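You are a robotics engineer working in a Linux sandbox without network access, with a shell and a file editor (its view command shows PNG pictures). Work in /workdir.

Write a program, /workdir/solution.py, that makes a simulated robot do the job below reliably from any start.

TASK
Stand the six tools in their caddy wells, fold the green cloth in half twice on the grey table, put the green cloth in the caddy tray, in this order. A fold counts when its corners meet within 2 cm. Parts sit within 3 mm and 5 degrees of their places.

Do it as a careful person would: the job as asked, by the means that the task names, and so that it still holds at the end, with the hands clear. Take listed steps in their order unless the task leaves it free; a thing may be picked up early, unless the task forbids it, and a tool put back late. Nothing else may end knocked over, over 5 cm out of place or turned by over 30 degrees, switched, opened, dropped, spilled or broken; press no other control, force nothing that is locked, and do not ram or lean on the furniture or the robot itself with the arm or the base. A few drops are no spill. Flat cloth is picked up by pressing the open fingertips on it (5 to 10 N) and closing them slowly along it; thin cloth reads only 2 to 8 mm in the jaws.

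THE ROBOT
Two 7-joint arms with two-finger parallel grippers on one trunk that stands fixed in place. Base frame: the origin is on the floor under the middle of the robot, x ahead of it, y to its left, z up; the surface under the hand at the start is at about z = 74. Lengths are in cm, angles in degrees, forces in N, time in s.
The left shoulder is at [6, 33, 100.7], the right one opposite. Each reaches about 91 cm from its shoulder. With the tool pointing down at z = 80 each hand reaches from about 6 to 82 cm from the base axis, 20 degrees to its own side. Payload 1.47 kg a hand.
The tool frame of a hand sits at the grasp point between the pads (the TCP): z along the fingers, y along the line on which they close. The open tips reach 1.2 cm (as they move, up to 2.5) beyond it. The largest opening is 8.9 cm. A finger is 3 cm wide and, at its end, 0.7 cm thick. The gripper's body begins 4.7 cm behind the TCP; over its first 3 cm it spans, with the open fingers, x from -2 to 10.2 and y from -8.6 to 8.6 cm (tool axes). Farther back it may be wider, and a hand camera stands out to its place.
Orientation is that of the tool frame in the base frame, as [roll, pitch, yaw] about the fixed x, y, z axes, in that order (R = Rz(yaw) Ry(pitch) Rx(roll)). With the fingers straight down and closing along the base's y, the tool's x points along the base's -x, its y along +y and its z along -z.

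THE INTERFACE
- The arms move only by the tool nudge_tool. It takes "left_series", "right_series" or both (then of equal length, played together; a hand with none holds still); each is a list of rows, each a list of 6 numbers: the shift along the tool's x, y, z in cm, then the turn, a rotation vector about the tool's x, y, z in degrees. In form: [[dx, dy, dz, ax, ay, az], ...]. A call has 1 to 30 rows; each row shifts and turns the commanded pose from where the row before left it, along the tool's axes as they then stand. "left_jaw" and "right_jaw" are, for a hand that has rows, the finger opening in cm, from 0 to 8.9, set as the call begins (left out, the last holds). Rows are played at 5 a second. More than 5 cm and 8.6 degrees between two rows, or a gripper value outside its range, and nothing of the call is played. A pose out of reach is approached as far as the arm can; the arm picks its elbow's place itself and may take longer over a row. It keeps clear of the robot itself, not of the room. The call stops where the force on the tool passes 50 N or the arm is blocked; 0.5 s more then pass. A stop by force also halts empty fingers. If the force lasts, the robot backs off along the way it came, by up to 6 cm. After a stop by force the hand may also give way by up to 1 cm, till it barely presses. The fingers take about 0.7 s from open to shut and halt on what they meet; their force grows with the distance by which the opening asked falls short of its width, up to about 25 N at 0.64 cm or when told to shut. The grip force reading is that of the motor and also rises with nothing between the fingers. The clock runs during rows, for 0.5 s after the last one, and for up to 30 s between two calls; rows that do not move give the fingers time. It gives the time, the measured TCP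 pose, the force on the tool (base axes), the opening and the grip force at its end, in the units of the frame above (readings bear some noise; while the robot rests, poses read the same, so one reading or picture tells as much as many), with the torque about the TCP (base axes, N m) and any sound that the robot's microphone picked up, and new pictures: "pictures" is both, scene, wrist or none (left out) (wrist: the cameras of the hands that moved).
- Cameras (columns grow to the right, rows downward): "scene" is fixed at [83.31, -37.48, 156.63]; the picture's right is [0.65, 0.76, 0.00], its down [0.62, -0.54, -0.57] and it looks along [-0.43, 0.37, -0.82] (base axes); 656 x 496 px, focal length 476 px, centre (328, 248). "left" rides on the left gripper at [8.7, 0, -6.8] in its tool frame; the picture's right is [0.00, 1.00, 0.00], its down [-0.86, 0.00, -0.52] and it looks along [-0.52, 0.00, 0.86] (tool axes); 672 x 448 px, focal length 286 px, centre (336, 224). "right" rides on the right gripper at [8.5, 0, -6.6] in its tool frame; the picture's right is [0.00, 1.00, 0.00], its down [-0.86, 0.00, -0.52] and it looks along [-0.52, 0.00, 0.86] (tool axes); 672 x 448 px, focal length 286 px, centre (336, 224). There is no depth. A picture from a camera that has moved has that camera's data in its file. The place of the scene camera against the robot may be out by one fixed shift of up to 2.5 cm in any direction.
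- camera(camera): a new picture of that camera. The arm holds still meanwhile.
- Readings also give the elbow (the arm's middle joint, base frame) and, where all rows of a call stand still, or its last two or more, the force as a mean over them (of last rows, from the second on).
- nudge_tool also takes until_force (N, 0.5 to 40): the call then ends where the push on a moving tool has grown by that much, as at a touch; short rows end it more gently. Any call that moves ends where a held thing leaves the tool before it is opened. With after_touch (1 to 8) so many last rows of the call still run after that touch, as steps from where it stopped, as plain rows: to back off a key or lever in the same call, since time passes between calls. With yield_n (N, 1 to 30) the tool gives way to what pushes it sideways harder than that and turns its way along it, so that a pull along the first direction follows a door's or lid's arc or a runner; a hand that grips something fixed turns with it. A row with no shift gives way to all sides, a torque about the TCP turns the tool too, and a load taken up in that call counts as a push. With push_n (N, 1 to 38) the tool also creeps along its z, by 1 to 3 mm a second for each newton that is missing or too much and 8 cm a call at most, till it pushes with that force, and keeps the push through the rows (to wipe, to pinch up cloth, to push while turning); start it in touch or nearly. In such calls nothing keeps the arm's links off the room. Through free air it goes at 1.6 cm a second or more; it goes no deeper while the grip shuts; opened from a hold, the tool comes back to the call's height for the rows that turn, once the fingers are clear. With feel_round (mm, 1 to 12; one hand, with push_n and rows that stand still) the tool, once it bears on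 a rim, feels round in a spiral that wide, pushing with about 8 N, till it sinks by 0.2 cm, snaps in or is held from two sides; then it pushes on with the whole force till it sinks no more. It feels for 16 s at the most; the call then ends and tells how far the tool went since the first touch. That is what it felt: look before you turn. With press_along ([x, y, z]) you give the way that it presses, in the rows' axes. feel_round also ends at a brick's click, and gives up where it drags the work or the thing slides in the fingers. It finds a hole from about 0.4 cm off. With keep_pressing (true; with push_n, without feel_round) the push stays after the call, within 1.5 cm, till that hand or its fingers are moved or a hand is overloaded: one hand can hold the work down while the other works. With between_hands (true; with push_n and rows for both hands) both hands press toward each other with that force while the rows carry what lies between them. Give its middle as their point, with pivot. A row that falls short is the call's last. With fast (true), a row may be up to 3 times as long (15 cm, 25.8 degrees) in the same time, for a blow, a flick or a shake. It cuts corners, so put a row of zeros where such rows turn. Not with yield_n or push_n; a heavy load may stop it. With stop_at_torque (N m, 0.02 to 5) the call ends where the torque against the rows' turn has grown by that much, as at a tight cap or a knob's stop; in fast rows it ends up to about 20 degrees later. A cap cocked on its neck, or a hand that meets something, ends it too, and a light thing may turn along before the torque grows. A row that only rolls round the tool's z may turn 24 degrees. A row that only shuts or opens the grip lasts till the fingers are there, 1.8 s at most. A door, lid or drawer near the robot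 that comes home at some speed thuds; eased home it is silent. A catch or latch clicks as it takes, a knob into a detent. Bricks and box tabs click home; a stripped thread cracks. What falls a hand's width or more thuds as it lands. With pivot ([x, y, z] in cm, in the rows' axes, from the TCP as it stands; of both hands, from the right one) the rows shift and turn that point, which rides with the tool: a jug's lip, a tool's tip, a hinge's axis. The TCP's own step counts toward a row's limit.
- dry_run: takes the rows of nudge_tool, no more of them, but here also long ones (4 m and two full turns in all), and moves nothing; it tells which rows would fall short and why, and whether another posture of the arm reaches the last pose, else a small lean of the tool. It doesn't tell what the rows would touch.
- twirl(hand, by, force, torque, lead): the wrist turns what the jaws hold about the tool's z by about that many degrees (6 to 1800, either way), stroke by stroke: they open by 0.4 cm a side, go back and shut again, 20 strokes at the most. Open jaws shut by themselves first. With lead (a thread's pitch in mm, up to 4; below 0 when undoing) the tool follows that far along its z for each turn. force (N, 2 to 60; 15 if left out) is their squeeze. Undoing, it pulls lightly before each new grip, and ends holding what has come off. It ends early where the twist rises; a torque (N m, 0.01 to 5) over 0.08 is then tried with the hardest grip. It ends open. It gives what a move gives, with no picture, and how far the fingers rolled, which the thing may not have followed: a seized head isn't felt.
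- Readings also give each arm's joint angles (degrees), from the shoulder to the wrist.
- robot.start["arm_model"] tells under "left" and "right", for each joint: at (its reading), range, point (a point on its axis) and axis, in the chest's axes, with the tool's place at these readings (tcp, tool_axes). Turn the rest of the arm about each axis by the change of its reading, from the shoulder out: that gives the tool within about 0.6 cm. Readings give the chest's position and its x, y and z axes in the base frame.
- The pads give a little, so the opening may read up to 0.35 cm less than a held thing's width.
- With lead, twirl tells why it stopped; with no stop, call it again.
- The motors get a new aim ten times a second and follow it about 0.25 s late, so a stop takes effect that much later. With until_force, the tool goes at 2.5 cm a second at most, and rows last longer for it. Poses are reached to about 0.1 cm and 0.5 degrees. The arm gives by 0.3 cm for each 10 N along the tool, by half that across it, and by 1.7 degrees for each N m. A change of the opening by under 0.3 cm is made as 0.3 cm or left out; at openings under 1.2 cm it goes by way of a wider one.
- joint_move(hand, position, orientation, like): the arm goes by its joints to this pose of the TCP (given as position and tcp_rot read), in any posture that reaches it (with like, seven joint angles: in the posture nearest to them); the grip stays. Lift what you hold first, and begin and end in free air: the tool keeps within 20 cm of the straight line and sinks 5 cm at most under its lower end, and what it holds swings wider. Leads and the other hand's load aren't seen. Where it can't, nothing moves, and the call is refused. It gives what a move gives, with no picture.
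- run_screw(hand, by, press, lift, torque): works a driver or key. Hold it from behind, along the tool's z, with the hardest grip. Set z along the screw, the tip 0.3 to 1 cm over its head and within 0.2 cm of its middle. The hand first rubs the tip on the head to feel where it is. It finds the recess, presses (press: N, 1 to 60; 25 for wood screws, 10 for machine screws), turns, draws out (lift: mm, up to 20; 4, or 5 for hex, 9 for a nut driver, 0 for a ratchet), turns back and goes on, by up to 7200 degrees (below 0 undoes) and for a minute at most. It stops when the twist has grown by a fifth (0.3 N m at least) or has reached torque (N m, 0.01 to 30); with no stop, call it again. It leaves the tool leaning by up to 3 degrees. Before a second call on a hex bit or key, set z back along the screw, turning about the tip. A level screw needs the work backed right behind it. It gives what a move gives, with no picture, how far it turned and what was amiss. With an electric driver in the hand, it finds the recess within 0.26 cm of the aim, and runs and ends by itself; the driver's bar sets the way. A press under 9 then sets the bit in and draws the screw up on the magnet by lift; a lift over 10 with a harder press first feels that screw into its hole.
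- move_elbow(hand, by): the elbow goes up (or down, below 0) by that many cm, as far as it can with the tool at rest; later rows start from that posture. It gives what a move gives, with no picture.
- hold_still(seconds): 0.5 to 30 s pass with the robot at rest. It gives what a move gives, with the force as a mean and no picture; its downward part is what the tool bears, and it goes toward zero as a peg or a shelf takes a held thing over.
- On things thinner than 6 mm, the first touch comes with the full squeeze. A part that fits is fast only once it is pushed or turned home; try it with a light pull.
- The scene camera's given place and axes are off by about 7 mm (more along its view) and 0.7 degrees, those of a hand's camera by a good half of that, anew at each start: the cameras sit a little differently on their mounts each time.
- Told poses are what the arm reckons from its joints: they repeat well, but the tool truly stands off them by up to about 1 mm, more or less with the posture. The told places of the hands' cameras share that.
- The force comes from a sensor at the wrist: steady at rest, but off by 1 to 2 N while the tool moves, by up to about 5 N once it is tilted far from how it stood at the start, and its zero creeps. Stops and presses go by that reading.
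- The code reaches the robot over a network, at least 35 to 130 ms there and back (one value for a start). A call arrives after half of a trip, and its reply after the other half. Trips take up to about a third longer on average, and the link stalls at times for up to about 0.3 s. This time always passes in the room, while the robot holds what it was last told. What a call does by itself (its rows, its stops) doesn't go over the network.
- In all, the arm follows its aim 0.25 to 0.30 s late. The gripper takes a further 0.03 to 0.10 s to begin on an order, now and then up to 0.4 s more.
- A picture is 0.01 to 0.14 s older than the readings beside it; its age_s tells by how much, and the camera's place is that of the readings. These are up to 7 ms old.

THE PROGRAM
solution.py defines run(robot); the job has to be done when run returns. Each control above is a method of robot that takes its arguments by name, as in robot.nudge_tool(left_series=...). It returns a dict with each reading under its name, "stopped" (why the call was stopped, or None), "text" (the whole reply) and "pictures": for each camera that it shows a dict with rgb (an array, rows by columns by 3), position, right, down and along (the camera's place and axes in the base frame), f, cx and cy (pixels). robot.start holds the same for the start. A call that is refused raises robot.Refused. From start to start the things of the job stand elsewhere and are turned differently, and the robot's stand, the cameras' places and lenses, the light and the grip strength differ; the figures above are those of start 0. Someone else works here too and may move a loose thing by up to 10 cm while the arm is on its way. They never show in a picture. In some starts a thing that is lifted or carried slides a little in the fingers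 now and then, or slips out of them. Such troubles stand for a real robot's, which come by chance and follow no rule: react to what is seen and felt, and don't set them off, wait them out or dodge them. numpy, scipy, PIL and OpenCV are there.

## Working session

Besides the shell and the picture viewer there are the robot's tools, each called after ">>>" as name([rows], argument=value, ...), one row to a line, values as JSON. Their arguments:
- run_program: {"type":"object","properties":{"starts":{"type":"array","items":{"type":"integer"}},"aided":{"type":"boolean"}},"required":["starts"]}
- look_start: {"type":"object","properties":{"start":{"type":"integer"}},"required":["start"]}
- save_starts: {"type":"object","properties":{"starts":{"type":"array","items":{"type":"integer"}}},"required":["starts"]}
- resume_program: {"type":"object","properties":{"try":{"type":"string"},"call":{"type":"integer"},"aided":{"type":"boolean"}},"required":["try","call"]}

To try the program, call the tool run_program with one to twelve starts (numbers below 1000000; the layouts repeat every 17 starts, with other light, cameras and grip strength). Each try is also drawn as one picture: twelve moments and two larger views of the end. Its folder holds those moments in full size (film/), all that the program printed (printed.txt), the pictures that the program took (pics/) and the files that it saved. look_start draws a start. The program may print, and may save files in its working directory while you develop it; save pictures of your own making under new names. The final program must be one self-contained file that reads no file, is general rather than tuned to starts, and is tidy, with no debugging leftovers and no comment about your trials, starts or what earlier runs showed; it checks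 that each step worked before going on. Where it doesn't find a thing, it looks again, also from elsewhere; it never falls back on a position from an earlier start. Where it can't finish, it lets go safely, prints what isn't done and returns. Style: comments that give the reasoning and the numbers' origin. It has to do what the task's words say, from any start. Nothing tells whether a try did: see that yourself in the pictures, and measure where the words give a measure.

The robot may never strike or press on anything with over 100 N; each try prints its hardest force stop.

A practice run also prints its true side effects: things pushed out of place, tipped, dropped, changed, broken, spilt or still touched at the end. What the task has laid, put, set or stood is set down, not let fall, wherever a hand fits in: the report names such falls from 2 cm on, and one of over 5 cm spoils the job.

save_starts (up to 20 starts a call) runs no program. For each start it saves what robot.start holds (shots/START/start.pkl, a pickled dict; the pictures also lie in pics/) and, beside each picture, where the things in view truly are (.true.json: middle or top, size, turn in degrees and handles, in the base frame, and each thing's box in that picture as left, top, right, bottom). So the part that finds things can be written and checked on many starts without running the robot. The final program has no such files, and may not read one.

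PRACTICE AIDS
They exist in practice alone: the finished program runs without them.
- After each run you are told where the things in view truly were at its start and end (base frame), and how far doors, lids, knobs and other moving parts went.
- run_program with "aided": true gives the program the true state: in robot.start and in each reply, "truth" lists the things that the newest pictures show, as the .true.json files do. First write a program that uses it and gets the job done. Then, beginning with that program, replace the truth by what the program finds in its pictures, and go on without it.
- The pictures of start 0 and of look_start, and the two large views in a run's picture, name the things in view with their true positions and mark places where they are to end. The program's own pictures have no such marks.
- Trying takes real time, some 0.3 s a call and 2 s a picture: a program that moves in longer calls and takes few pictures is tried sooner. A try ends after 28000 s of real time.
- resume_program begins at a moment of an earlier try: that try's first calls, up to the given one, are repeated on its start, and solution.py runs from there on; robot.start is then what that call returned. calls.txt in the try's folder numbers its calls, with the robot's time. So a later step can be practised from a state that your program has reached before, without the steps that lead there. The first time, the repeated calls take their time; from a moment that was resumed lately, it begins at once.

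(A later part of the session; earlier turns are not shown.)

```bash
cd /workdir && cat src/cloth_do.py | sed -n '421,900p'
```

```text
        _, blunt, sides = box.corners()
        log('   flaw', sides, blunt, self.allowed)  # DEV
        return blunt.max() < DOG_EAR and CLOTH - sides.min() < self.allowed

    def dog_ear(self, outline, box):
        """The bluntest of the corners that trailed, if it's turned in: how blunt, where, and the way into the cloth."""
        if outline.area > 0.85 * CLOTH ** 2 and np.abs(box.size - CLOTH).max() < 4:
            corners, blunt, _ = box.corners()
            for k in np.argsort(-blunt):
                if DOG_EAR <= blunt[k] < 3 and not self.hands.was_held(box.to_base(corners[k])):
                    return blunt[k], box.to_base(corners[k]), -unit(np.sign(corners[k]) @ box.axes)
        return None

    def step(self, outline, box):
        """Lay the cloth out once more, or first turn out a dog-ear, or bring the cloth to where both hands can."""
        hidden = None
        if ear := self.dog_ear(outline, box):
            blunt, corner, inward = ear
            log('  EAR', blunt, corner, self.stroked)  # DEV
            # One that a stroke leaves as it was lies underneath, where its crease keeps it. The cloth is turned over then.
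            if self.stroked and abs(blunt - self.stroked[-1]) < 0.3:
                hidden = corner
            elif len(self.stroked) < 3:
                self.stroked.append(blunt)
                self.hands.stroke_out(outline, corner, inward)
                return
        # Lays that open it no further may keep the same fold in it, so then the choice is varied.
        self.luck = 0.0 if outline.area > self.widest + 30 else min(self.luck + 0.25, 1.5)
        self.widest = max(self.widest, outline.area)
        hold, poses, shift = self.choose(outline, hidden)
        self.drags = self.drags + 1 if shift is not None else 0
        if shift is not None and self.hands.drag(outline, shift):
            return
        self.stroked = []
        self.allowed = min(self.allowed + 0.2 * (outline.area > 0.92 * CLOTH ** 2), 1.6)
        if shift is not None or hold is None:
            self.fetch(outline)
        else:
            self.lay_out(outline, hold, poses, turn_over=hidden is not None)

    def choose(self, outline, trailing):
        """The hold that promises most, its poses, and the shift that the cloth needs first, if any.

        The point `trailing`, if one is given, should end on the side that trails.
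        """
        hands, options = self.hands, []
        on_caddy = hands.place.caddy.outside(outline.points).min() < -3
        for a, b in itertools.permutations([] if on_caddy else outline.corners, 2):
            if dist(a.point, b.point) > 19 and abs(wrap(heading(b.point - a.point) + 100)) < 100:
                hold = Hold(hands, outline, a, b)
                worth = hold.worth + self.luck * self.chance.normal()
                if trailing is not None and hold.by_side and (trailing - a.point) @ hold.inward > CLOTH / 2:
                    worth += 10
                least, ease, poses = hold.plan()
                if least > -4:
                    options.append((worth + ease, hold, poses, None))
                if ease < -2 and self.drags < 2:
                    shift = hands.shift_into_reach(outline, poses["left"][:2])
                    least, ease, poses = hold.plan(shift)
                    if least > -4 and np.linalg.norm(shift) > 2:
                        options.append((worth + ease - 1.5 - 0.05 * np.linalg.norm(shift), hold, poses, shift))
        for o in sorted(options, key=lambda o: -o[0])[:3]: log('  hold', '%.1f' % o[0], o[1].tips['left'].point, o[1].tips['right'].point, o[1].by_side, '%.1f' % o[1].worth, o[3])  # DEV
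        return max(options, key=lambda option: option[0], default=(0, None, None, None))[1:]

    def lay_out(self, outline, hold, poses, turn_over):
        """Hang the cloth taut between the hands and lay it away from the robot or toward it."""
        hands, arms = self.hands, self.arms
        if hold.by_side:
            # The inner fingers would pull the edge taut between them and slip, so it's given slack.
            hands.pinch(poses, outline, ((3.2, 6), (4.2, 8)), slack={hand: 1.2 * SIDE[hand] * hold.along for hand in HANDS})
        else:
            hands.pinch(poses, outline, ON_A_HEAP)
        overhang = 5.2 if hold.by_side else 3.0
        # Held by a side it's laid the same way up as a rule, else that side stays turned in.
        way = -1 if hold.by_side and (hold.inward @ across(hold.along) > 0) != turn_over else 1
        y = hands.line - overhang
        yaws = hands.lift_side_by_side(hands.start + (4 if way > 0 else 22), y, TABLE + 35, 0.5 if hold.by_side else 2)
        wide = arms.pose("right")
        wide[1] = y - 44
        arms.move(right=wide, step=0.35, until_force=1.5)
        hands.check_grip()
        apart = dist(arms.pose("left")[:3], arms.pose("right")[:3]) - 0.6
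        # Held along a side it hangs 30 cm deep, held across (38 cm apart) 22 cm. Then it
        # will lie as a triangle, and the left hand has to get at its corner again.
        hang = np.interp(apart, (31, 38), (29.5, 23))
        way = -1 if apart > 28.5 else way
        log('STRETCH', apart, arms.gap('left'), arms.gap('right'), way, 'side' if hold.by_side else 'tips', 'FLIP' * turn_over)  # DEV
        x = hands.start + (hang + 4) * (way > 0)
        path = [(-hang - 4, hang + 2), (-hang - 1, hang - 1), (-hang / 2, hang / 2 - 0.5), (0, 3.3)]
        ends = {"left": np.array([x, y]), "right": np.array([x, y - apart])}
        hands.lay(ends, yaws, way * AHEAD, [(on, TABLE + z, 0) for on, z in path], step=2.5)
        # Each corner sticks down out of its pinch. It's set down with a move toward the other hand, so that it's laid outward.
        landing = ((2, {"left": 0.8, "right": 3.3}), (0, {"left": 0.6, "right": 0.6}))
        hands.carry(**{hand: [in_reach(hand, pose(ends[hand] + sway * RIGHT, TABLE + z[hand], yaws[hand])) for sway, z in landing]
                       for hand in HANDS}, step=1)
        hands.press_open(3, {hand: 1.5 * way * AHEAD - SIDE[hand] * (overhang - 2.7) * RIGHT for hand in HANDS})
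        hands.where, hands.laid_at = np.array([x - way * hang / 2, y - apart / 2]), x

    def fetch(self, outline):
        """With the right hand alone, lift the cloth by a tip and draw it out toward the left hand."""
        hands, caddy, options = self.hands, self.hands.place.caddy, []
        spots = [(tip.point + 3 * tip.inward, tip.inward, min(tip.doubt, 3)) for tip in outline.corners]
        spots += [(edge + 3 * unit(outline.centre - edge), outline.centre - edge, 6) for edge in outline.points[::20]]
        for point, inward, doubt in spots:
            level = caddy.level(point)
            if outline.covers(point) and all(caddy.level(point + 3 * way) == level for way in towards(np.arange(0, 360, 45)).T):
                for turn in (90, 50, 130):
                    merit, p = hands.pinch_pose("right", point, heading(inward) + turn, 4.2, level=level)
                    if merit > -4:
                        options.append((merit - doubt + 0.5 * self.chance.normal(), p))
        if not options:
            raise GiveUp("I can't get at the cloth")
        p = max(options, key=lambda option: option[0])[1]
        log('  FETCH')  # DEV
        hands.place.park("left")
        hands.pinch({"right": p}, outline, ON_A_HEAP)
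        # By a corner it hangs 42 cm deep.
        hands.carry(right=in_reach("right", at_height(p, TABLE + 45)), step=3)
        end = np.array([hands.start + 7, hands.line - 4])
        hands.lay({"right": end}, {"right": np.clip(p[3], -300, -240)}, -RIGHT,
                  [(-40, TABLE + 45, 0), (-40, TABLE + 39, 0), (-20, TABLE + 17, 0), (-2, TABLE + 2, 0), (0, TABLE + 1, 0)], step=3)
        hands.press_open(3)
        hands.where, hands.laid_at, self.widest = end + 18 * RIGHT, None, 0.0


# ---------------------------------------------------------------------------
# Folding the cloth and putting it in the tray
#
# Lifted by its middle line, the cloth's halves hang together; laid down with a
# drag, their corners trail together.
# ---------------------------------------------------------------------------

STEPS = 40
DIAGONAL = 21.8  # of the twice folded cloth, whose bends take up 0.3 cm of each side
EDGE_Y = -55.5   # where the right hand gets under the table's edge: the robot's platform ends at y = -48
FAR_PARKED = pose((22, 62), 104, 150)


class ClothWork:
    def __init__(self, place):
        self.place, self.arms = place, place.arms
        self.hands = ClothHands(place)
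        self.spreading = Spreading(self.hands)
        self.folds, self.fold_way = 0, RIGHT  # the folds made so far, and the way that the last one faces

    def middle_line(self, box):
        """The middles of the open cloth's left and right sides."""
        log('  square', np.array([heading(box.way), box.length, box.width, box.misfit]), *DEV_square(self, box.middle, box.way))  # DEV
        corners = box.corners()[0]
        ends = []
        for side, (near, far) in ((-1, corners[:2, 1]), (1, corners[:1:-1, 1])):
            # Ripples lie where it was held, so the middle is reckoned from the end that trailed.
            held = sum(end * self.hands.was_held(box.to_base((0, end * box.width / 2))) for end in (-1, 1))
            along = (near + far) / 2 + 0.15 + 0.45 * held * max(CLOTH - (far - near), 0)
            ends.append(box.to_base((box.edge(0, side, along, 2.5), along)))
        DEV_aim(self, ends)  # DEV
        return ends

    def lay_fold(self, ends, yaws, way):
        """Lay the hanging halves along `way`, so that the hands end at `ends`, and let go.

        They hang 14 cm. An 8 cm drag on their edges turns both backward, and the lean tips the fold over forward.
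        """
        path = ((-26, 17.5, 0), (-25, 14.2, 0), (-17, 12.3, 0), (-13.5, 11, 0), (-2, 1.8, 20), (0, 0.8, 20))
        self.hands.lay(ends, yaws, way, [(on, TABLE + z, lean) for on, z, lean in path], step=2)
        self.hands.release(2.5 * way, opening=1.5)
        self.hands.where, self.hands.laid_at = np.mean(list(ends.values()), axis=0) - 7 * way, None
        self.folds, self.fold_way = self.folds + 1, way

    def fold_once(self, outline, box):
        """Both hands lift the middle line by its ends."""
        hands, ends = self.hands, self.middle_line(box)
        line = unit(ends[1] - ends[0])
        merits, poses = zip(*(hands.pinch_pose(hand, end + 1.3 * SIDE[hand] * line, heading(line) + 90, 4.5, other)
                              for hand, end, other in zip(HANDS, ends, ends[::-1])))
        log('  fold merits', merits)  # DEV
        if min(merits) < -2.5:
            shift = hands.shift_into_reach(outline, ends[0])
            if np.linalg.norm(shift) < 1 or not hands.drag(outline, shift):
                self.spreading.step(outline, box)
            return
        self.spreading.allowed += 1  # a pinch that misses leaves a harmless ripple
        hands.pinch(dict(zip(HANDS, poses)), outline, [(4.5, 8)], slowly=True)
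        self.spreading.allowed -= 1
        apart = dist(self.arms.pose("left")[:2], self.arms.pose("right")[:2]) - 0.2
        x, y = max(hands.start + 6, 39 + 0.4 * (hands.line + 11)), hands.line - 3
        yaws = hands.lift_side_by_side(x + 26, y, TABLE + 17.5, spare=0.2)
        self.lay_fold({"left": np.array([x, y]), "right": np.array([x, y - apart])}, yaws, -AHEAD)
        hands.laid_at = x

    def at_edge(self, end, inward, overhang):
        """Where to grip, if the cloth's `end` hangs about that far over the table's edge, at the right place."""
        if self.hands.edge is None:
            self.hands.feel_edge()
        over = self.hands.edge - end[0]
        point = end + inward * (over - 0.2) / max(inward[0], 0.1)
        log('  at edge', over, heading(inward), point)  # DEV
        if abs(over - overhang) < 0.4 and abs(heading(inward)) < 12 and abs(point[1] - EDGE_Y) < 2.5:
            return point
        return None

    def fold_again(self, outline, box):
        """Take one short side by its faces and carry it over onto the other."""
        hands, way = self.hands, -across(box.way)
        line = GRIP - box.length / 2
        far = box.to_base((line, box.edge(1, -1, line, 4)))
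        end = far - (CLOTH - 0.2) * way  # reckoned from the other end, since an overhang droops
        point = self.at_edge(end, way, 1.75)
        if point is None:
            middle = (far + end) / 2 - line * box.way
            goal = np.array([hands.edge - 1.65 + (CLOTH - 0.2) / 2, EDGE_Y - line])
            hands.tow(outline, way, 8.5, [middle, goal], [0, -wrap(heading(way))])
            hands.where, self.fold_way = goal, -RIGHT
            return
        yaw = hands.take_overhang(outline, point, way, layers=2)
        # The fingertips go round the middle line. The folded side droops beside them; they come
        # down from that side, so that it's laid out flat.
        middle = (far + end) / 2
        radius = dist(middle, point)
        arc = ((-0.9, 0.35, 0, 45), (-0.55, 0.75, 0.15, 15), (0, 0.95, 0.5, -20), (0.45, 0.8, 1, -40),
               (0.73, 0.54, 1, -40), (0.91, 0.3, 0.4, -40), (1, 0.14, 0, -40))
        hands.carry(right=[pose(middle + on * radius * way + SWEEP * aside * box.way, TABLE + z * radius, yaw, lean * way)
                           for on, z, aside, lean in arc], step=2, rest=1)
        hands.release(4 * way, opening=2)
        hands.where, self.folds, self.fold_way = middle + CLOTH / 4 * way, 2, -way

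    def tray_plan(self, hang):
        """The best way to lay the cloth, which hangs so deep by its four corners, along a diagonal of the tray.

        Its lower tip is drawn in over the rim, which turns that tip backward, and the hand ends by the wells.
        Layers that bend at the fingers slide on each other. So the cloth is laid the same way up as it was
        gripped, and the hand leans toward it as far as there's room.
        """
        hands, caddy, options = self.hands, self.place.caddy, []
        tray = caddy.to_base(TRAY_MIDDLE)
        for side, lean, low in itertools.product((45, 135), (40, 30, 20, 10, 0), (1.6, 2.1, 2.6)):
            way = towards(caddy.yaw + side)
            tip, yaw = tray - DIAGONAL / 2 * way, free_yaw("right", tray, heading(way) - 90)[0]
            # From where the tip is to lie: the distance, the height over the tray's floor and the share of the lean.
            path = ((-7, hang + 3.5, 0), (-6.5, hang + 0.6, 0), (-2, hang + 0.3, 0), (2, hang - 0.8, 0.3),
                    (7, hang - 5, 0.7), (hang - 4.8, 6.3, 1), (hang - 0.7 * low, low, 1), (hang + 1, low + 2, 1))
            poses = [in_reach("right", pose(tip + on * way, FLOOR + z, yaw, -share * lean * way), 1.5)
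                     for on, z, share in path]
            clearance = min(hand_clearance(p, 1.8, hands.balls) for p in poses[-3:])
            room = min(yaw_room("right", wrist(p), yaw) for p in poses)
            merit = 8 * min(clearance, 0.6) + 0.15 * min(room, 30) - 0.3 * low
            merit -= 0.04 * (poses[-1][4:] @ way) + 0.1 * abs(poses[-1][4:] @ across(way))
            merit -= 0.03 * np.linalg.norm(poses[0][4:]) + sum(max(1 - reach_left_over("right", p), 0) for p in poses)
            options.append((merit, poses, way, (side, lean, low, round(clearance, 2), round(room))))
        merit, poses, way, clearance = max(options, key=lambda option: option[0])
        log('** tray plan', round(merit, 1), clearance, poses[0], poses[-2])  # DEV
        return poses, way

    def put_in_tray(self, outline, box):
        """Grip the four corners by their faces, so that they stay together, and lay the cloth in the tray."""
        place, hands = self.place, self.hands
        way = unit(box.way - across(box.way))  # from the corners to the cloth's former middle
        end = box.to_base(box.corner(1, -1)[0]) - DIAGONAL * way
        point = self.at_edge(end, way, 2.8)
        if point is None:
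            # While it turns, its corners keep off the shirts that lie on the right.
            turn, goal = -wrap(heading(way)), np.array([hands.edge - 2.6 + 9.5, EDGE_Y])
            start = end + 9.5 * way
            via = (start + goal) / 2 - abs(turn) / 30 * RIGHT
            hands.tow(outline, way, 6, [start, via, goal], [0, 0.45 * turn, turn])
            hands.where, self.fold_way = goal + (4, 0), towards(45)
            return
        hang = DIAGONAL - dist(point, end)
        poses, drawn = self.tray_plan(hang)
        place.go(left=place.way_to("left", FAR_PARKED))
        yaw = hands.take_overhang(outline, point, way, layers=4)
        high = CLEAR + hang
        lift = ((1.5, 4, 50), (5, 11, 25), (9, 18, 5), (12, 23, 0), (14, high - TABLE, 0))
        hands.carry(right=[pose(point + on * way, TABLE + z, yaw, lean * way) for on, z, lean in lift], step=2)
        # With the elbow out, as it is from the grip, the arm wouldn't get across to the tray.
        place.raise_elbow("right")
        via = pose((46, -22), high, np.clip(poses[0][3], -270, -150))
        hands.carry(right=[via, in_reach("right", pose(poses[0], high, poses[0][3]), 1.5), poses[0]], step=2.5, turn=6, rest=4)
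        hands.carry(right=poses[1:-1], step=1.5, rest=1)
        DEV_shot(self, 'laid')  # DEV
        self.arms.stay(["right"], jaw=1.8)
        hands.held = {}
        place.go(right=[poses[-1], at_height(poses[-1], CLEAR)], step=1.5)
        hands.where, self.fold_way = place.caddy.to_base(TRAY_MIDDLE), towards(heading(drawn) + 225)

    def well_folded(self, outline, box):
        """Whether the outline is that of the folded cloth with its corners together.

        A layer that ends 1.2 cm short leaves the other 0.6 cm longer than the 15.9 cm of
        a true half. One that lies askew widens the open side and notches its corner.
        """
        if np.abs(box.size - (CLOTH / 2, CLOTH / self.folds)).max() > 2.5 or box.misfit > 3.2:
            return False
        _, blunt, sides = box.corners()
        log('** sides', self.folds, sides, blunt, DEV_layers(self, box))  # DEV
        if outline.points[:, 0].min() < self.place.table.near + 0.5:
            return True  # it droops over the table's edge, and was measured before it was slid there
        if not STRICT: return True  # DEV
        if self.folds == 1:
            return np.all(np.abs(sides[1::2] - 15.9) < 0.6) and sides[0] < 32.7 and blunt[:2].max() < 0.85
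        return np.all(np.abs(sides - 15.9) < 1)

    def step(self, setbacks):
        """Look at the cloth and do what it needs next; returns whether it lies folded in the tray."""
        outline = self.hands.look(self.folds)
        box = outline.box(self.fold_way)
        DEV_state(self, outline, box)  # DEV
        # After three setbacks running, the cloth is laid out anew.
        if self.folds and (setbacks >= 3 or not self.well_folded(outline, box)):
            self.folds, self.fold_way, box = 0, RIGHT, outline.box(RIGHT)
        if self.folds == 2 and self.place.caddy.outside(box.middle) < 0:
            return True
        if self.folds == 2:
            self.put_in_tray(outline, box)
        elif self.folds == 1:
            self.fold_again(outline, box)
        elif setbacks < 3 and self.spreading.lies_open(outline, box):
            self.fold_once(outline, box)
        else:
            self.spreading.step(outline, box)
        return False

    def run(self):
        setbacks = 0
        for _ in range(STEPS):
            try:
                if self.step(setbacks):
                    return
                setbacks = 0
            except Setback as setback:
                log('SETBACK', setback)  # DEV
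                setbacks += 1
                self.hands.put_down()
                for hand in HANDS if setbacks > 1 else ():
                    self.place.straighten(hand, anyway=True)
        raise GiveUp("the cloth won't lie as it should")
```

>>> run_program(starts=[111,128,145,115,132,149,118,135,152,119,123,131], aided=true)

```text
start 111: the program ran to its end; ended at 574 s after 224 calls; force stops 0; side effects: none; picture: runs/050_start111/film.png
truly, at the start (base frame, cm): putty pot middle [38.2, 2.9, 76.9], turned 152.0 degrees; lens fluid bottle middle [44.2, -0.8, 77.4], turned 152.0 degrees; air blower middle [46.0, 9.0, 79.8], turned 152.0 degrees; red lens brush middle [52.0, 6.5, 78.8], turned 152.0 degrees; screen spray middle [39.8, 11.7, 79.5], turned 152.0 degrees; swab tube middle [49.4, -2.3, 78.5], turned 152.0 degrees; green cloth middle [42.0, -30.6, 75.6], its own corners [[47.5, -22.4, 74.1], [38.0, -27.1, 74.1], [32.3, -38.1, 74.1], [48.2, -32.2, 74.5]], 23% lying open; grey table top [58.5, -47.2, 74.0], turned -90.0 degrees; caddy tray top [44.2, 4.6, 74.4], turned 152.0 degrees; thumb nut middle [46.3, 34.2, 83.6], turned -90.0 degrees; cleaning caddy middle [41.9, 0.1, 75.2], turned 152.0 degrees; scrap tray middle [48.5, 25.5, 75.2], turned -90.0 degrees; battery cell middle [46.3, 37.1, 78.1], turned -90.0 degrees; contact lid middle [46.3, 40.5, 82.2], turned -90.0 degrees; cell frame middle [46.3, 40.5, 81.0], turned -90.0 degrees; scorched cell middle [46.3, 39.4, 78.1], turned -90.0 degrees
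truly, at the end (base frame, cm): putty pot middle [38.2, 2.9, 76.9], turned 152.0 degrees; lens fluid bottle middle [44.2, -0.8, 77.4], turned 152.0 degrees; air blower middle [46.0, 9.0, 79.8], turned 152.0 degrees; red lens brush middle [52.0, 6.5, 78.8], turned 152.0 degrees; screen spray middle [39.8, 11.7, 79.5], turned 152.0 degrees; swab tube middle [49.4, -2.3, 78.5], turned 152.0 degrees; green cloth middle [31.3, -35.4, 74.5], its own corners [[37.3, -31.7, 74.1], [32.6, -19.8, 74.3], [49.2, -39.6, 74.1], [25.7, -55.0, 74.9]], 60% lying open; caddy tray top [44.2, 4.6, 74.4], turned 152.0 degrees; cleaning caddy middle [41.9, 0.1, 75.2], turned 152.0 degrees
END time

start 128: the program ran to its end; ended at 601 s after 228 calls; force stops 0; side effects: none; picture: runs/050_start128/film.png
truly, at the start (base frame, cm): putty pot middle [38.2, 2.9, 76.9], turned 152.0 degrees; lens fluid bottle middle [44.2, -0.8, 77.4], turned 152.0 degrees; air blower middle [46.0, 9.0, 79.8], turned 152.0 degrees; red lens brush middle [52.0, 6.5, 78.8], turned 152.0 degrees; screen spray middle [39.8, 11.7, 79.5], turned 152.0 degrees; swab tube middle [49.4, -2.3, 78.5], turned 152.0 degrees; green cloth middle [42.0, -30.6, 75.6], its own corners [[47.5, -22.4, 74.1], [38.0, -27.1, 74.1], [32.3, -38.1, 74.1], [48.2, -32.2, 74.5]], 23% lying open; grey table top [58.5, -47.2, 74.0], turned -90.0 degrees; caddy tray top [44.2, 4.6, 74.4], turned 152.0 degrees; cleaning caddy middle [41.9, 0.1, 75.2], turned 152.0 degrees; thumb nut middle [46.3, 34.2, 83.6], turned -90.0 degrees; scrap tray middle [48.5, 25.5, 75.2], turned -90.0 degrees; battery cell middle [46.3, 37.1, 78.1], turned -90.0 degrees; contact lid middle [46.3, 40.5, 82.2], turned -90.0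 degrees; cell frame middle [46.3, 40.5, 81.0], turned -90.0 degrees; scorched cell middle [46.3, 39.4, 78.1], turned -90.0 degrees
truly, at the end (base frame, cm): red lens brush middle [52.0, 6.5, 78.8], turned 152.0 degrees; green cloth middle [51.7, -34.4, 74.5], its own corners [[35.4, -44.2, 76.3], [57.7, -52.6, 75.8], [52.6, -23.5, 74.5], [42.5, -18.3, 74.1]], 68% lying open; grey table top [58.5, -47.2, 74.0], turned -90.0 degrees; orange t-shirt middle [83.7, -47.9, 78.4], its own corners (two of the hem, then the upper outer ends) [[74.3, -48.7, 74.3], [84.7, -46.1, 74.2], [75.6, -60.8, 75.2], [76.8, -42.0, 74.1]], the middle of its top edge [94.7, -51.1, 74.5], 12% lying open; cleaning caddy middle [41.9, 0.1, 75.2], turned 152.0 degrees
END time

start 145: the program ran to its end; ended at 576 s after 223 calls; force stops 0; side effects: none; picture: runs/050_start145/film.png
truly, at the start (base frame, cm): putty pot middle [38.2, 2.9, 76.9], turned 152.0 degrees; lens fluid bottle middle [44.2, -0.8, 77.4], turned 152.0 degrees; air blower middle [46.0, 9.0, 79.8], turned 152.0 degrees; red lens brush middle [52.0, 6.5, 78.8], turned 152.0 degrees; screen spray middle [39.8, 11.7, 79.5], turned 152.0 degrees; swab tube middle [49.4, -2.3, 78.5], turned 152.0 degrees; green cloth middle [42.0, -30.6, 75.6], its own corners [[47.5, -22.4, 74.1], [38.0, -27.1, 74.1], [32.3, -38.1, 74.1], [48.2, -32.2, 74.5]], 23% lying open; grey table top [58.5, -47.2, 74.0], turned -90.0 degrees; caddy tray top [44.2, 4.6, 74.4], turned 152.0 degrees; cleaning caddy middle [41.9, 0.1, 75.2], turned 152.0 degrees; scrap tray middle [48.5, 25.5, 75.2], turned -90.0 degrees; thumb nut middle [46.3, 34.2, 83.6], turned -90.0 degrees; battery cell middle [46.3,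 37.1, 78.1], turned -90.0 degrees; contact lid middle [46.3, 40.5, 82.2], turned -90.0 degrees; cell frame middle [46.3, 40.5, 81.0], turned -90.0 degrees; powerpack base middle [46.3, 40.5, 79.0], turned -90.0 degrees
truly, at the end (base frame, cm): putty pot middle [38.2, 2.9, 76.9], turned 152.0 degrees; lens fluid bottle middle [44.2, -0.8, 77.4], turned 152.0 degrees; air blower middle [46.0, 9.0, 79.8], turned 152.0 degrees; red lens brush middle [52.0, 6.5, 78.8], turned 152.0 degrees; screen spray middle [39.8, 11.7, 79.5], turned 152.0 degrees; swab tube middle [49.4, -2.3, 78.5], turned 152.0 degrees; green cloth middle [38.3, -36.5, 74.3], its own corners [[53.6, -51.7, 74.8], [22.8, -51.4, 74.8], [23.4, -20.3, 74.2], [46.5, -28.8, 74.1]], 88% lying open; grey table top [58.5, -47.2, 74.0], turned -90.0 degrees; caddy tray top [44.2, 4.6, 74.4], turned 152.0 degrees; cleaning caddy middle [41.9, 0.1, 75.2], turned 152.0 degrees
END time

start 115: the program ran to its end; ended at 598 s after 237 calls; force stops 0; side effects: none; picture: runs/050_start115/film.png
truly, at the start (base frame, cm): putty pot middle [37.7, 6.9, 76.9], turned 159.0 degrees; lens fluid bottle middle [44.1, 3.9, 77.4], turned 159.0 degrees; air blower middle [44.8, 13.8, 79.8], turned 159.0 degrees; red lens brush middle [51.0, 11.9, 78.8], turned 159.0 degrees; screen spray middle [38.3, 15.8, 79.5], turned 159.0 degrees; swab tube middle [49.4, 2.9, 78.5], turned 159.0 degrees; green cloth middle [34.6, -22.5, 75.9], its own corners [[43.0, -15.4, 74.5], [32.5, -19.7, 74.1], [26.1, -32.0, 74.1], [43.0, -21.2, 74.1]], 23% lying open; grey table top [58.5, -42.2, 74.0], turned -90.0 degrees; caddy tray top [43.5, 9.2, 74.4], turned 159.0 degrees; thumb nut middle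 [46.3, 39.2, 83.6], turned -90.0 degrees; scrap tray middle [48.5, 30.5, 75.2], turned -90.0 degrees; cleaning caddy middle [41.6, 4.5, 75.2], turned 159.0 degrees; contact lid middle [46.3, 45.5, 82.2], turned -90.0 degrees; cell frame middle [46.3, 45.5, 81.0], turned -90.0 degrees; scorched cell middle [46.3, 44.4, 78.1], turned -90.0 degrees; orange t-shirt middle [83.7, -42.9, 78.4], its own corners (two of the hem, then the upper outer ends) [[74.3, -43.7, 74.3], [84.7, -41.1, 74.2], [75.6, -55.8, 75.2], [76.8, -37.0, 74.1]], the middle of its top edge [94.7, -46.1, 74.5], 12% lying open
truly, at the end (base frame, cm): putty pot middle [37.7, 6.9, 76.9], turned 159.0 degrees; lens fluid bottle middle [44.1, 3.9, 77.4], turned 159.0 degrees; air blower middle [44.8, 13.8, 79.8], turned 159.0 degrees; red lens brush middle [51.0, 11.9, 78.8], turned 159.0 degrees; screen spray middle [38.3, 15.8, 79.5], turned 159.0 degrees; swab tube middle [49.4, 2.9, 78.5], turned 159.0 degrees; green cloth middle [38.4, -31.8, 74.3], its own corners [[22.8, -47.2, 74.2], [51.2, -41.6, 74.1], [54.3, -17.0, 74.1], [23.3, -15.9, 74.1]], 92% lying open; grey table top [58.5, -42.2, 74.0], turned -90.0 degrees; caddy tray top [43.5, 9.2, 74.4], turned 159.0 degrees; cleaning caddy middle [41.6, 4.5, 75.2], turned 159.0 degrees
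truly, parts that move: brown mailer right front ear turns from 90 (shut) to 0 (open) degrees: -0 at the start, -0 to -0 on the way, -0 at the end
END time

start 132: the program ran to its end; ended at 547 s after 223 calls; force stops 0; side effects: none; picture: runs/050_start132/film.png
truly, at the start (base frame, cm): putty pot middle [37.7, 6.9, 76.9], turned 159.0 degrees; lens fluid bottle middle [44.1, 3.9, 77.4], turned 159.0 degrees; air blower middle [44.8, 13.8, 79.8], turned 159.0 degrees; red lens brush middle [51.0, 11.9, 78.8], turned 159.0 degrees; screen spray middle [38.3, 15.8, 79.5], turned 159.0 degrees; swab tube middle [49.4, 2.9, 78.5], turned 159.0 degrees; green cloth middle [34.7, -22.5, 75.9], its own corners [[43.0, -15.4, 74.5], [32.5, -19.7, 74.1], [26.1, -32.0, 74.1], [43.0, -21.2, 74.1]], 23% lying open; grey table top [58.5, -42.2, 74.0], turned -90.0 degrees; caddy tray top [43.5, 9.2, 74.4], turned 159.0 degrees; cleaning caddy middle [41.6, 4.5, 75.2], turned 159.0 degrees; thumb nut middle [46.3, 39.2, 83.6], turned -90.0 degrees; scrap tray middle [48.5, 30.5, 75.2], turned -90.0 degrees
truly, at the end (base frame, cm): putty pot middle [37.7, 6.9, 76.9], turned 159.0 degrees; lens fluid bottle middle [44.1, 3.9, 77.4], turned 159.0 degrees; air blower middle [44.8, 13.8, 79.8], turned 159.0 degrees; red lens brush middle [51.0, 11.9, 78.8], turned 159.0 degrees; screen spray middle [38.3, 15.8, 79.5], turned 159.0 degrees; swab tube middle [49.4, 2.9, 78.5], turned 159.0 degrees; green cloth middle [41.1, -53.7, 74.6], its own corners [[47.8, -61.9, 74.2], [48.5, -61.4, 74.1], [47.0, -61.8, 74.5], [49.4, -59.5, 74.1]], 27% lying open; caddy tray top [43.5, 9.2, 74.4], turned 159.0 degrees; cleaning caddy middle [41.6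, 4.5, 75.2], turned 159.0 degrees; thumb nut middle [46.3, 39.2, 83.6], turned -90.0 degrees; scrap tray middle [48.5, 30.5, 75.2], turned -90.0 degrees; contact lid middle [46.3, 45.5, 82.2], turned -90.0 degrees; cell frame middle [46.3, 45.5, 81.0], turned -90.0 degrees; powerpack base middle [46.3, 45.5, 79.0], turned -90.0 degrees; folded teal t-shirt middle [41.4, -92.6, 76.9], turned -89.0 degrees; thumb nut middle [46.3, 51.8, 83.6], turned -90.0 degrees
truly, parts that move: brown mailer right front ear turns from 90 (shut) to 0 (open) degrees: -0 at the start, -0 to -0 on the way, -0 at the end
END folded

start 149: the program ran to its end; ended at 492 s after 200 calls; force stops 0; side effects: none; picture: runs/050_start149/film.png
truly, at the start (base frame, cm): putty pot middle [37.7, 6.9, 76.9], turned 159.0 degrees; lens fluid bottle middle [44.1, 3.9, 77.4], turned 159.0 degrees; air blower middle [44.8, 13.8, 79.8], turned 159.0 degrees; red lens brush middle [51.0, 11.9, 78.8], turned 159.0 degrees; screen spray middle [38.3, 15.8, 79.5], turned 159.0 degrees; swab tube middle [49.4, 2.9, 78.5], turned 159.0 degrees; green cloth middle [34.7, -22.5, 75.9], its own corners [[43.0, -15.4, 74.5], [32.5, -19.7, 74.1], [26.1, -32.0, 74.1], [43.0, -21.2, 74.1]], 23% lying open; grey table top [58.5, -42.2, 74.0], turned -90.0 degrees; caddy tray top [43.5, 9.2, 74.4], turned 159.0 degrees; cleaning caddy middle [41.6, 4.5, 75.2], turned 159.0 degrees; thumb nut middle [46.3, 39.2, 83.6], turned -90.0 degrees; scrap tray middle [48.5, 30.5, 75.2], turned -90.0 degrees; battery cell middle [46.3, 42.1, 78.1], turned -90.0 degrees; contact lid middle [46.3, 45.5, 82.2], turned -90.0 degrees; cell frame middle [46.3, 45.5, 81.0], turned -90.0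 degrees; powerpack base middle [46.3, 45.5, 79.0], turned -90.0 degrees
truly, at the end (base frame, cm): putty pot middle [37.7, 6.9, 76.9], turned 159.0 degrees; lens fluid bottle middle [44.1, 3.9, 77.4], turned 159.0 degrees; air blower middle [44.8, 13.8, 79.8], turned 159.0 degrees; red lens brush middle [51.0, 11.9, 78.8], turned 159.0 degrees; screen spray middle [38.3, 15.8, 79.5], turned 159.0 degrees; swab tube middle [49.4, 2.9, 78.5], turned 159.0 degrees; green cloth middle [44.0, -52.8, 74.7], its own corners [[52.3, -57.1, 74.6], [50.6, -59.5, 75.3], [51.8, -61.1, 74.4], [50.8, -59.9, 75.0]], 27% lying open; cleaning caddy middle [41.6, 4.5, 75.2], turned 159.0 degrees; thumb nut middle [46.3, 39.2, 83.6], turned -90.0 degrees; scrap tray middle [48.5, 30.5, 75.2], turned -90.0 degrees; contact lid middle [46.3, 45.5, 82.2], turned -90.0 degrees; battery cell middle [46.3, 42.1, 78.1], turned -90.0 degrees; cell frame middle [46.3, 45.5, 81.0], turned -90.0 degrees; powerpack base middle [46.3, 45.5, 79.0], turned -90.0 degrees; thumb nut middle [46.3, 51.8, 83.6], turned -90.0 degrees
END folded

start 118: the program ran to its end; ended at 635 s after 259 calls; force stops 0; side effects: none; picture: runs/050_start118/film.png
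truly, at the start (base frame, cm): putty pot middle [42.4, 9.6, 76.9], turned -129.0 degrees; lens fluid bottle middle [47.1, 14.7, 77.4], turned -129.0 degrees; air blower middle [37.8, 18.3, 79.8], turned -129.0 degrees; red lens brush middle [41.5, 23.7, 78.8], turned -129.0 degrees; screen spray middle [34.0, 12.8, 79.5], turned -129.0 degrees; swab tube middle [49.6, 19.5, 78.5], turned -129.0 degrees; green cloth middle [47.5, -25.3, 75.9], its own corners [[53.0, -15.9, 74.1], [44.0, -21.2, 74.1], [37.8, -35.0, 74.1], [50.9, -25.6, 74.1]], 20% lying open; grey table top [63.5, -37.2, 74.0], turned -90.0 degrees; caddy tray top [41.9, 15.7, 74.4], turned -129.0 degrees; cleaning caddy middle [45.8, 12.6, 75.2], turned -129.0 degrees; thumb nut middle [51.3, 44.2, 83.6], turned -90.0 degrees; scrap tray middle [53.5, 35.5, 75.2], turned -90.0 degrees; contact lid middle [51.3, 50.5, 82.2], turned -90.0 degrees; battery cell middle [51.3, 47.1, 78.1], turned -90.0 degrees; cell frame middle [51.3, 50.5, 81.0], turned -90.0 degrees; scorched cell middle [51.3, 49.4, 78.1], turned -90.0 degrees
truly, at the end (base frame, cm): putty pot middle [42.4, 9.6, 76.9], turned -129.0 degrees; lens fluid bottle middle [47.1, 14.7, 77.4], turned -129.0 degrees; air blower middle [37.8, 18.3, 79.8], turned -129.0 degrees; red lens brush middle [41.5, 23.7, 78.8], turned -129.0 degrees; screen spray middle [34.0, 12.8, 79.5], turned -129.0 degrees; swab tube middle [49.6, 19.5, 78.5], turned -129.0 degrees; green cloth middle [46.1, -53.1, 74.5], its own corners [[52.4, -61.2, 74.5], [52.9, -60.9, 74.1], [54.0, -60.4, 75.1], [54.4, -59.5, 74.9]], 27% lying open; grey table top [63.5, -37.2, 74.0], turned -90.0 degrees; caddy tray top [41.9, 15.7, 74.4], turned -129.0 degrees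; cleaning caddy middle [45.8, 12.6, 75.2], turned -129.0 degrees; thumb nut middle [51.3, 44.2, 83.6], turned -90.0 degrees; folded teal t-shirt middle [46.4, -87.6, 76.9], turned -89.0 degrees; scrap tray middle [53.5, 35.5, 75.2], turned -90.0 degrees; folded black t-shirt middle [48.1, -87.1, 74.9], turned -91.0 degrees
END folded

start 135: the program ran to its end; ended at 569 s after 234 calls; force stops 0; side effects: none; picture: runs/050_start135/film.png
truly, at the start (base frame, cm): putty pot middle [42.4, 9.6, 76.9], turned -129.0 degrees; lens fluid bottle middle [47.1, 14.7, 77.4], turned -129.0 degrees; air blower middle [37.8, 18.3, 79.8], turned -129.0 degrees; red lens brush middle [41.5, 23.7, 78.8], turned -129.0 degrees; screen spray middle [34.0, 12.8, 79.5], turned -129.0 degrees; swab tube middle [49.6, 19.5, 78.5], turned -129.0 degrees; green cloth middle [47.5, -25.3, 75.9], its own corners [[53.0, -15.9, 74.1], [44.0, -21.2, 74.1], [37.8, -35.0, 74.1], [50.9, -25.6, 74.1]], 20% lying open; grey table top [63.5, -37.2, 74.0], turned -90.0 degrees; caddy tray top [41.9, 15.7, 74.4], turned -129.0 degrees; cleaning caddy middle [45.8, 12.6, 75.2], turned -129.0 degrees; thumb nut middle [51.3, 44.2, 83.6], turned -90.0 degrees; scrap tray middle [53.5, 35.5, 75.2], turned -90.0 degrees; battery cell middle [51.3, 47.1, 78.1], turned -90.0 degrees; contact lid middle [51.3, 50.5, 82.2], turned -90.0 degrees; cell frame middle [51.3, 50.5, 81.0], turned -90.0 degrees; scorched cell middle [51.3, 49.4, 78.1], turned -90.0 degrees
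truly, at the end (base frame, cm): putty pot middle [42.4, 9.6, 76.9], turned -129.0 degrees; lens fluid bottle middle [47.1, 14.7, 77.4], turned -129.0 degrees; air blower middle [37.8, 18.3, 79.8], turned -129.0 degrees; red lens brush middle [41.5, 23.7, 78.8], turned -129.0 degrees; screen spray middle [34.0, 12.8, 79.5], turned -129.0 degrees; swab tube middle [49.6, 19.5, 78.5], turned -129.0 degrees; green cloth middle [33.1, -26.4, 74.6], its own corners [[41.1, -34.1, 74.8], [37.2, -14.4, 74.1], [41.1, -12.8, 75.2], [38.0, -41.2, 74.6]], 46% lying open; caddy tray top [41.9, 15.7, 74.4], turned -129.0 degrees; cleaning caddy middle [45.8, 12.6, 75.2], turned -129.0 degrees
END time

start 152: the program ran to its end; ended at 403 s after 154 calls; force stops 0; side effects: none; picture: runs/050_start152/film.png
truly, at the start (base frame, cm): putty pot middle [42.4, 9.6, 76.9], turned -129.0 degrees; lens fluid bottle middle [47.1, 14.7, 77.4], turned -129.0 degrees; air blower middle [37.8, 18.3, 79.8], turned -129.0 degrees; red lens brush middle [41.5, 23.7, 78.8], turned -129.0 degrees; screen spray middle [34.0, 12.8, 79.5], turned -129.0 degrees; swab tube middle [49.6, 19.5, 78.5], turned -129.0 degrees; green cloth middle [47.5, -25.3, 75.9], its own corners [[53.0, -15.9, 74.1], [44.0, -21.2, 74.1], [37.8, -35.0, 74.1], [50.9, -25.6, 74.1]], 20% lying open; grey table top [63.5, -37.2, 74.0], turned -90.0 degrees; caddy tray top [41.9, 15.7, 74.4], turned -129.0 degrees; cleaning caddy middle [45.8, 12.6, 75.2], turned -129.0 degrees; thumb nut middle [51.3, 44.2, 83.6], turned -90.0 degrees; scrap tray middle [53.5, 35.5, 75.2], turned -90.0 degrees; contact lid middle [51.3, 50.5, 82.2], turned -90.0 degrees; battery cell middle [51.3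, 47.1, 78.1], turned -90.0 degrees; cell frame middle [51.3, 50.5, 81.0], turned -90.0 degrees; scorched cell middle [51.3, 49.4, 78.1], turned -90.0 degrees
truly, at the end (base frame, cm): putty pot middle [42.4, 9.6, 76.9], turned -129.0 degrees; lens fluid bottle middle [47.1, 14.7, 77.4], turned -129.0 degrees; air blower middle [37.8, 18.3, 79.8], turned -129.0 degrees; red lens brush middle [41.5, 23.7, 78.8], turned -129.0 degrees; screen spray middle [34.0, 12.8, 79.5], turned -129.0 degrees; swab tube middle [49.6, 19.5, 78.5], turned -129.0 degrees; green cloth middle [45.8, -54.7, 74.8], its own corners [[54.3, -61.3, 75.0], [52.3, -58.6, 74.4], [53.3, -60.3, 74.3], [51.5, -62.0, 75.9]], 27% lying open; caddy tray top [41.9, 15.7, 74.4], turned -129.0 degrees; cleaning caddy middle [45.8, 12.6, 75.2], turned -129.0 degrees; thumb nut middle [51.3, 44.2, 83.6], turned -90.0 degrees; folded teal t-shirt middle [46.4, -87.6, 76.9], turned -89.0 degrees; folded black t-shirt middle [48.1, -87.1, 74.9], turned -91.0 degrees; scrap tray middle [53.5, 35.5, 75.2], turned -90.0 degrees
END folded

start 119: the program ran to its end; ended at 584 s after 222 calls; force stops 0; side effects: none; picture: runs/050_start119/film.png
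truly, at the start (base frame, cm): putty pot middle [41.5, 10.2, 76.9], turned -91.0 degrees; lens fluid bottle middle [42.1, 17.2, 77.4], turned -91.0 degrees; air blower middle [32.6, 14.3, 79.8], turned -91.0 degrees; red lens brush middle [32.2, 20.8, 78.8], turned -91.0 degrees; screen spray middle [33.0, 7.6, 79.5], turned -91.0 degrees; swab tube middle [41.2, 22.5, 78.5], turned -91.0 degrees; green cloth middle [52.0, -23.1, 75.6], its own corners [[56.9, -13.6, 74.1], [49.6, -18.9, 74.1], [45.6, -36.6, 74.1], [61.5, -19.9, 74.1]], 27% lying open; grey table top [63.5, -37.2, 74.0], turned -90.0 degrees; caddy tray top [37.4, 14.8, 74.4], turned -91.0 degrees; cleaning caddy middle [42.4, 14.7, 75.2], turned -91.0 degrees; thumb nut middle [51.3, 44.2, 83.6], turned -90.0 degrees; scrap tray middle [53.5, 35.5, 75.2], turned -90.0 degrees; battery cell middle [51.3, 47.1, 78.1], turned -90.0 degrees; contact lid middle [51.3, 50.5, 82.2], turned -90.0 degrees; cell frame middle [51.3, 50.5, 81.0], turned -90.0 degrees; scorched cell middle [51.3, 49.4, 78.1], turned -90.0 degrees
truly, at the end (base frame, cm): putty pot middle [41.5, 10.2, 76.9], turned -91.0 degrees; screen spray middle [33.0, 7.6, 79.5], turned -91.0 degrees; green cloth middle [59.2, -28.1, 74.8], its own corners [[55.9, -27.7, 74.5], [47.3, -18.7, 74.9], [60.5, -12.9, 74.5], [55.7, -41.0, 75.1]], 32% lying open; grey table top [63.5, -37.2, 74.0], turned -90.0 degrees; orange t-shirt middle [88.7, -37.9, 78.4], its own corners (two of the hem, then the upper outer ends) [[79.3, -38.7, 74.3], [89.7, -36.1, 74.2], [80.6, -50.8, 75.2], [81.8, -32.0, 74.1]], the middle of its top edge [99.7, -41.1, 74.5], 12% lying open; cleaning caddy middle [42.4, 14.7, 75.2], turned -91.0 degrees
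END time

start 123: the program ran to its end; ended at 592 s after 223 calls; force stops 0; side effects: none; picture: runs/050_start123/film.png
truly, at the start (base frame, cm): putty pot middle [38.0, -3.3, 76.9], turned -171.0 degrees; lens fluid bottle middle [45.0, -2.7, 77.4], turned -171.0 degrees; air blower middle [40.5, 6.2, 79.8], turned -171.0 degrees; red lens brush middle [46.9, 7.8, 78.8], turned -171.0 degrees; screen spray middle [34.0, 4.7, 79.5], turned -171.0 degrees; swab tube middle [50.1, -0.8, 78.5], turned -171.0 degrees; green cloth middle [44.2, -34.0, 75.8], its own corners [[51.1, -27.5, 74.1], [42.3, -30.9, 74.1], [36.5, -44.6, 74.1], [52.9, -31.3, 74.1]], 21% lying open; grey table top [63.5, -52.2, 74.0], turned -90.0 degrees; caddy tray top [41.8, 1.6, 74.4], turned -171.0 degrees; thumb nut middle [51.3, 29.2, 83.6], turned -90.0 degrees; scrap tray middle [53.5, 20.5, 75.2], turned -90.0 degrees; cleaning caddy middle [42.6, -3.4, 75.2], turned -171.0 degrees; contact lid middle [51.3, 35.5, 82.2], turned -90.0 degrees; battery cell middle [51.3, 32.1, 78.1], turned -90.0 degrees; cell frame middle [51.3, 35.5, 81.0], turned -90.0 degrees; scorched cell middle [51.3, 34.4, 78.1], turned -90.0 degrees
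truly, at the end (base frame, cm): putty pot middle [38.0, -3.3, 76.9], turned -171.0 degrees; lens fluid bottle middle [45.0, -2.7, 77.4], turned -171.0 degrees; air blower middle [40.5, 6.2, 79.8], turned -171.0 degrees; red lens brush middle [46.9, 7.8, 78.8], turned -171.0 degrees; screen spray middle [34.0, 4.7, 79.5], turned -171.0 degrees; swab tube middle [50.1, -0.8, 78.5], turned -171.0 degrees; green cloth middle [38.1, -35.3, 74.5], its own corners [[51.4, -24.5, 74.1], [27.3, -28.3, 74.1], [25.3, -52.2, 74.1], [50.9, -44.6, 74.1]], 69% lying open; cleaning caddy middle [42.6, -3.4, 75.2], turned -171.0 degrees
END time

start 131: the program ran to its end; ended at 585 s after 238 calls; force stops 0; side effects: none; picture: runs/050_start131/film.png
truly, at the start (base frame, cm): putty pot middle [45.7, 4.8, 76.9], turned 11.0 degrees; lens fluid bottle middle [38.8, 3.9, 77.4], turned 11.0 degrees; air blower middle [43.6, -4.8, 79.8], turned 11.0 degrees; red lens brush middle [37.3, -6.6, 78.8], turned 11.0 degrees; screen spray middle [50.0, -3.0, 79.5], turned 11.0 degrees; swab tube middle [33.8, 1.9, 78.5], turned 11.0 degrees; green cloth middle [50.1, -30.1, 75.6], its own corners [[53.5, -19.9, 74.1], [48.6, -26.9, 74.1], [41.5, -42.5, 74.1], [57.3, -30.8, 74.1]], 21% lying open; grey table top [63.5, -42.2, 74.0], turned -90.0 degrees; caddy tray top [42.1, -0.2, 74.4], turned 11.0 degrees; cleaning caddy middle [41.1, 4.7, 75.2], turned 11.0 degrees; scrap tray middle [53.5, 30.5, 75.2], turned -90.0 degrees; thumb nut middle [51.3, 39.2, 83.6], turned -90.0 degrees; battery cell middle [51.3, 42.1, 78.1], turned -90.0 degrees; orange t-shirt middle [88.7, -42.9, 78.4], its own corners (two of the hem, then the upper outer ends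) [[79.3, -43.7, 74.3], [89.7, -41.1, 74.2], [80.6, -55.8, 75.2], [81.8, -37.0, 74.1]], the middle of its top edge [99.7, -46.1, 74.5], 12% lying open
truly, at the end (base frame, cm): putty pot middle [45.7, 4.8, 76.9], turned 11.0 degrees; lens fluid bottle middle [38.8, 3.9, 77.4], turned 11.0 degrees; air blower middle [43.6, -4.8, 79.8], turned 11.0 degrees; red lens brush middle [37.3, -6.6, 78.8], turned 11.0 degrees; screen spray middle [50.0, -3.0, 79.5], turned 11.0 degrees; swab tube middle [33.8, 1.9, 78.5], turned 11.0 degrees; green cloth middle [41.3, -31.5, 74.2], its own corners [[26.1, -47.7, 74.4], [25.5, -16.4, 74.4], [55.8, -15.6, 74.8], [57.2, -46.1, 74.8]], 97% lying open; grey table top [63.5, -42.2, 74.0], turned -90.0 degrees; cleaning caddy middle [41.1, 4.7, 75.2], turned 11.0 degrees
truly, parts that move: brown mailer right front ear turns from 90 (shut) to 0 (open) degrees: -0 at the start, -0 to -0 on the way, -0 at the end
END time
```

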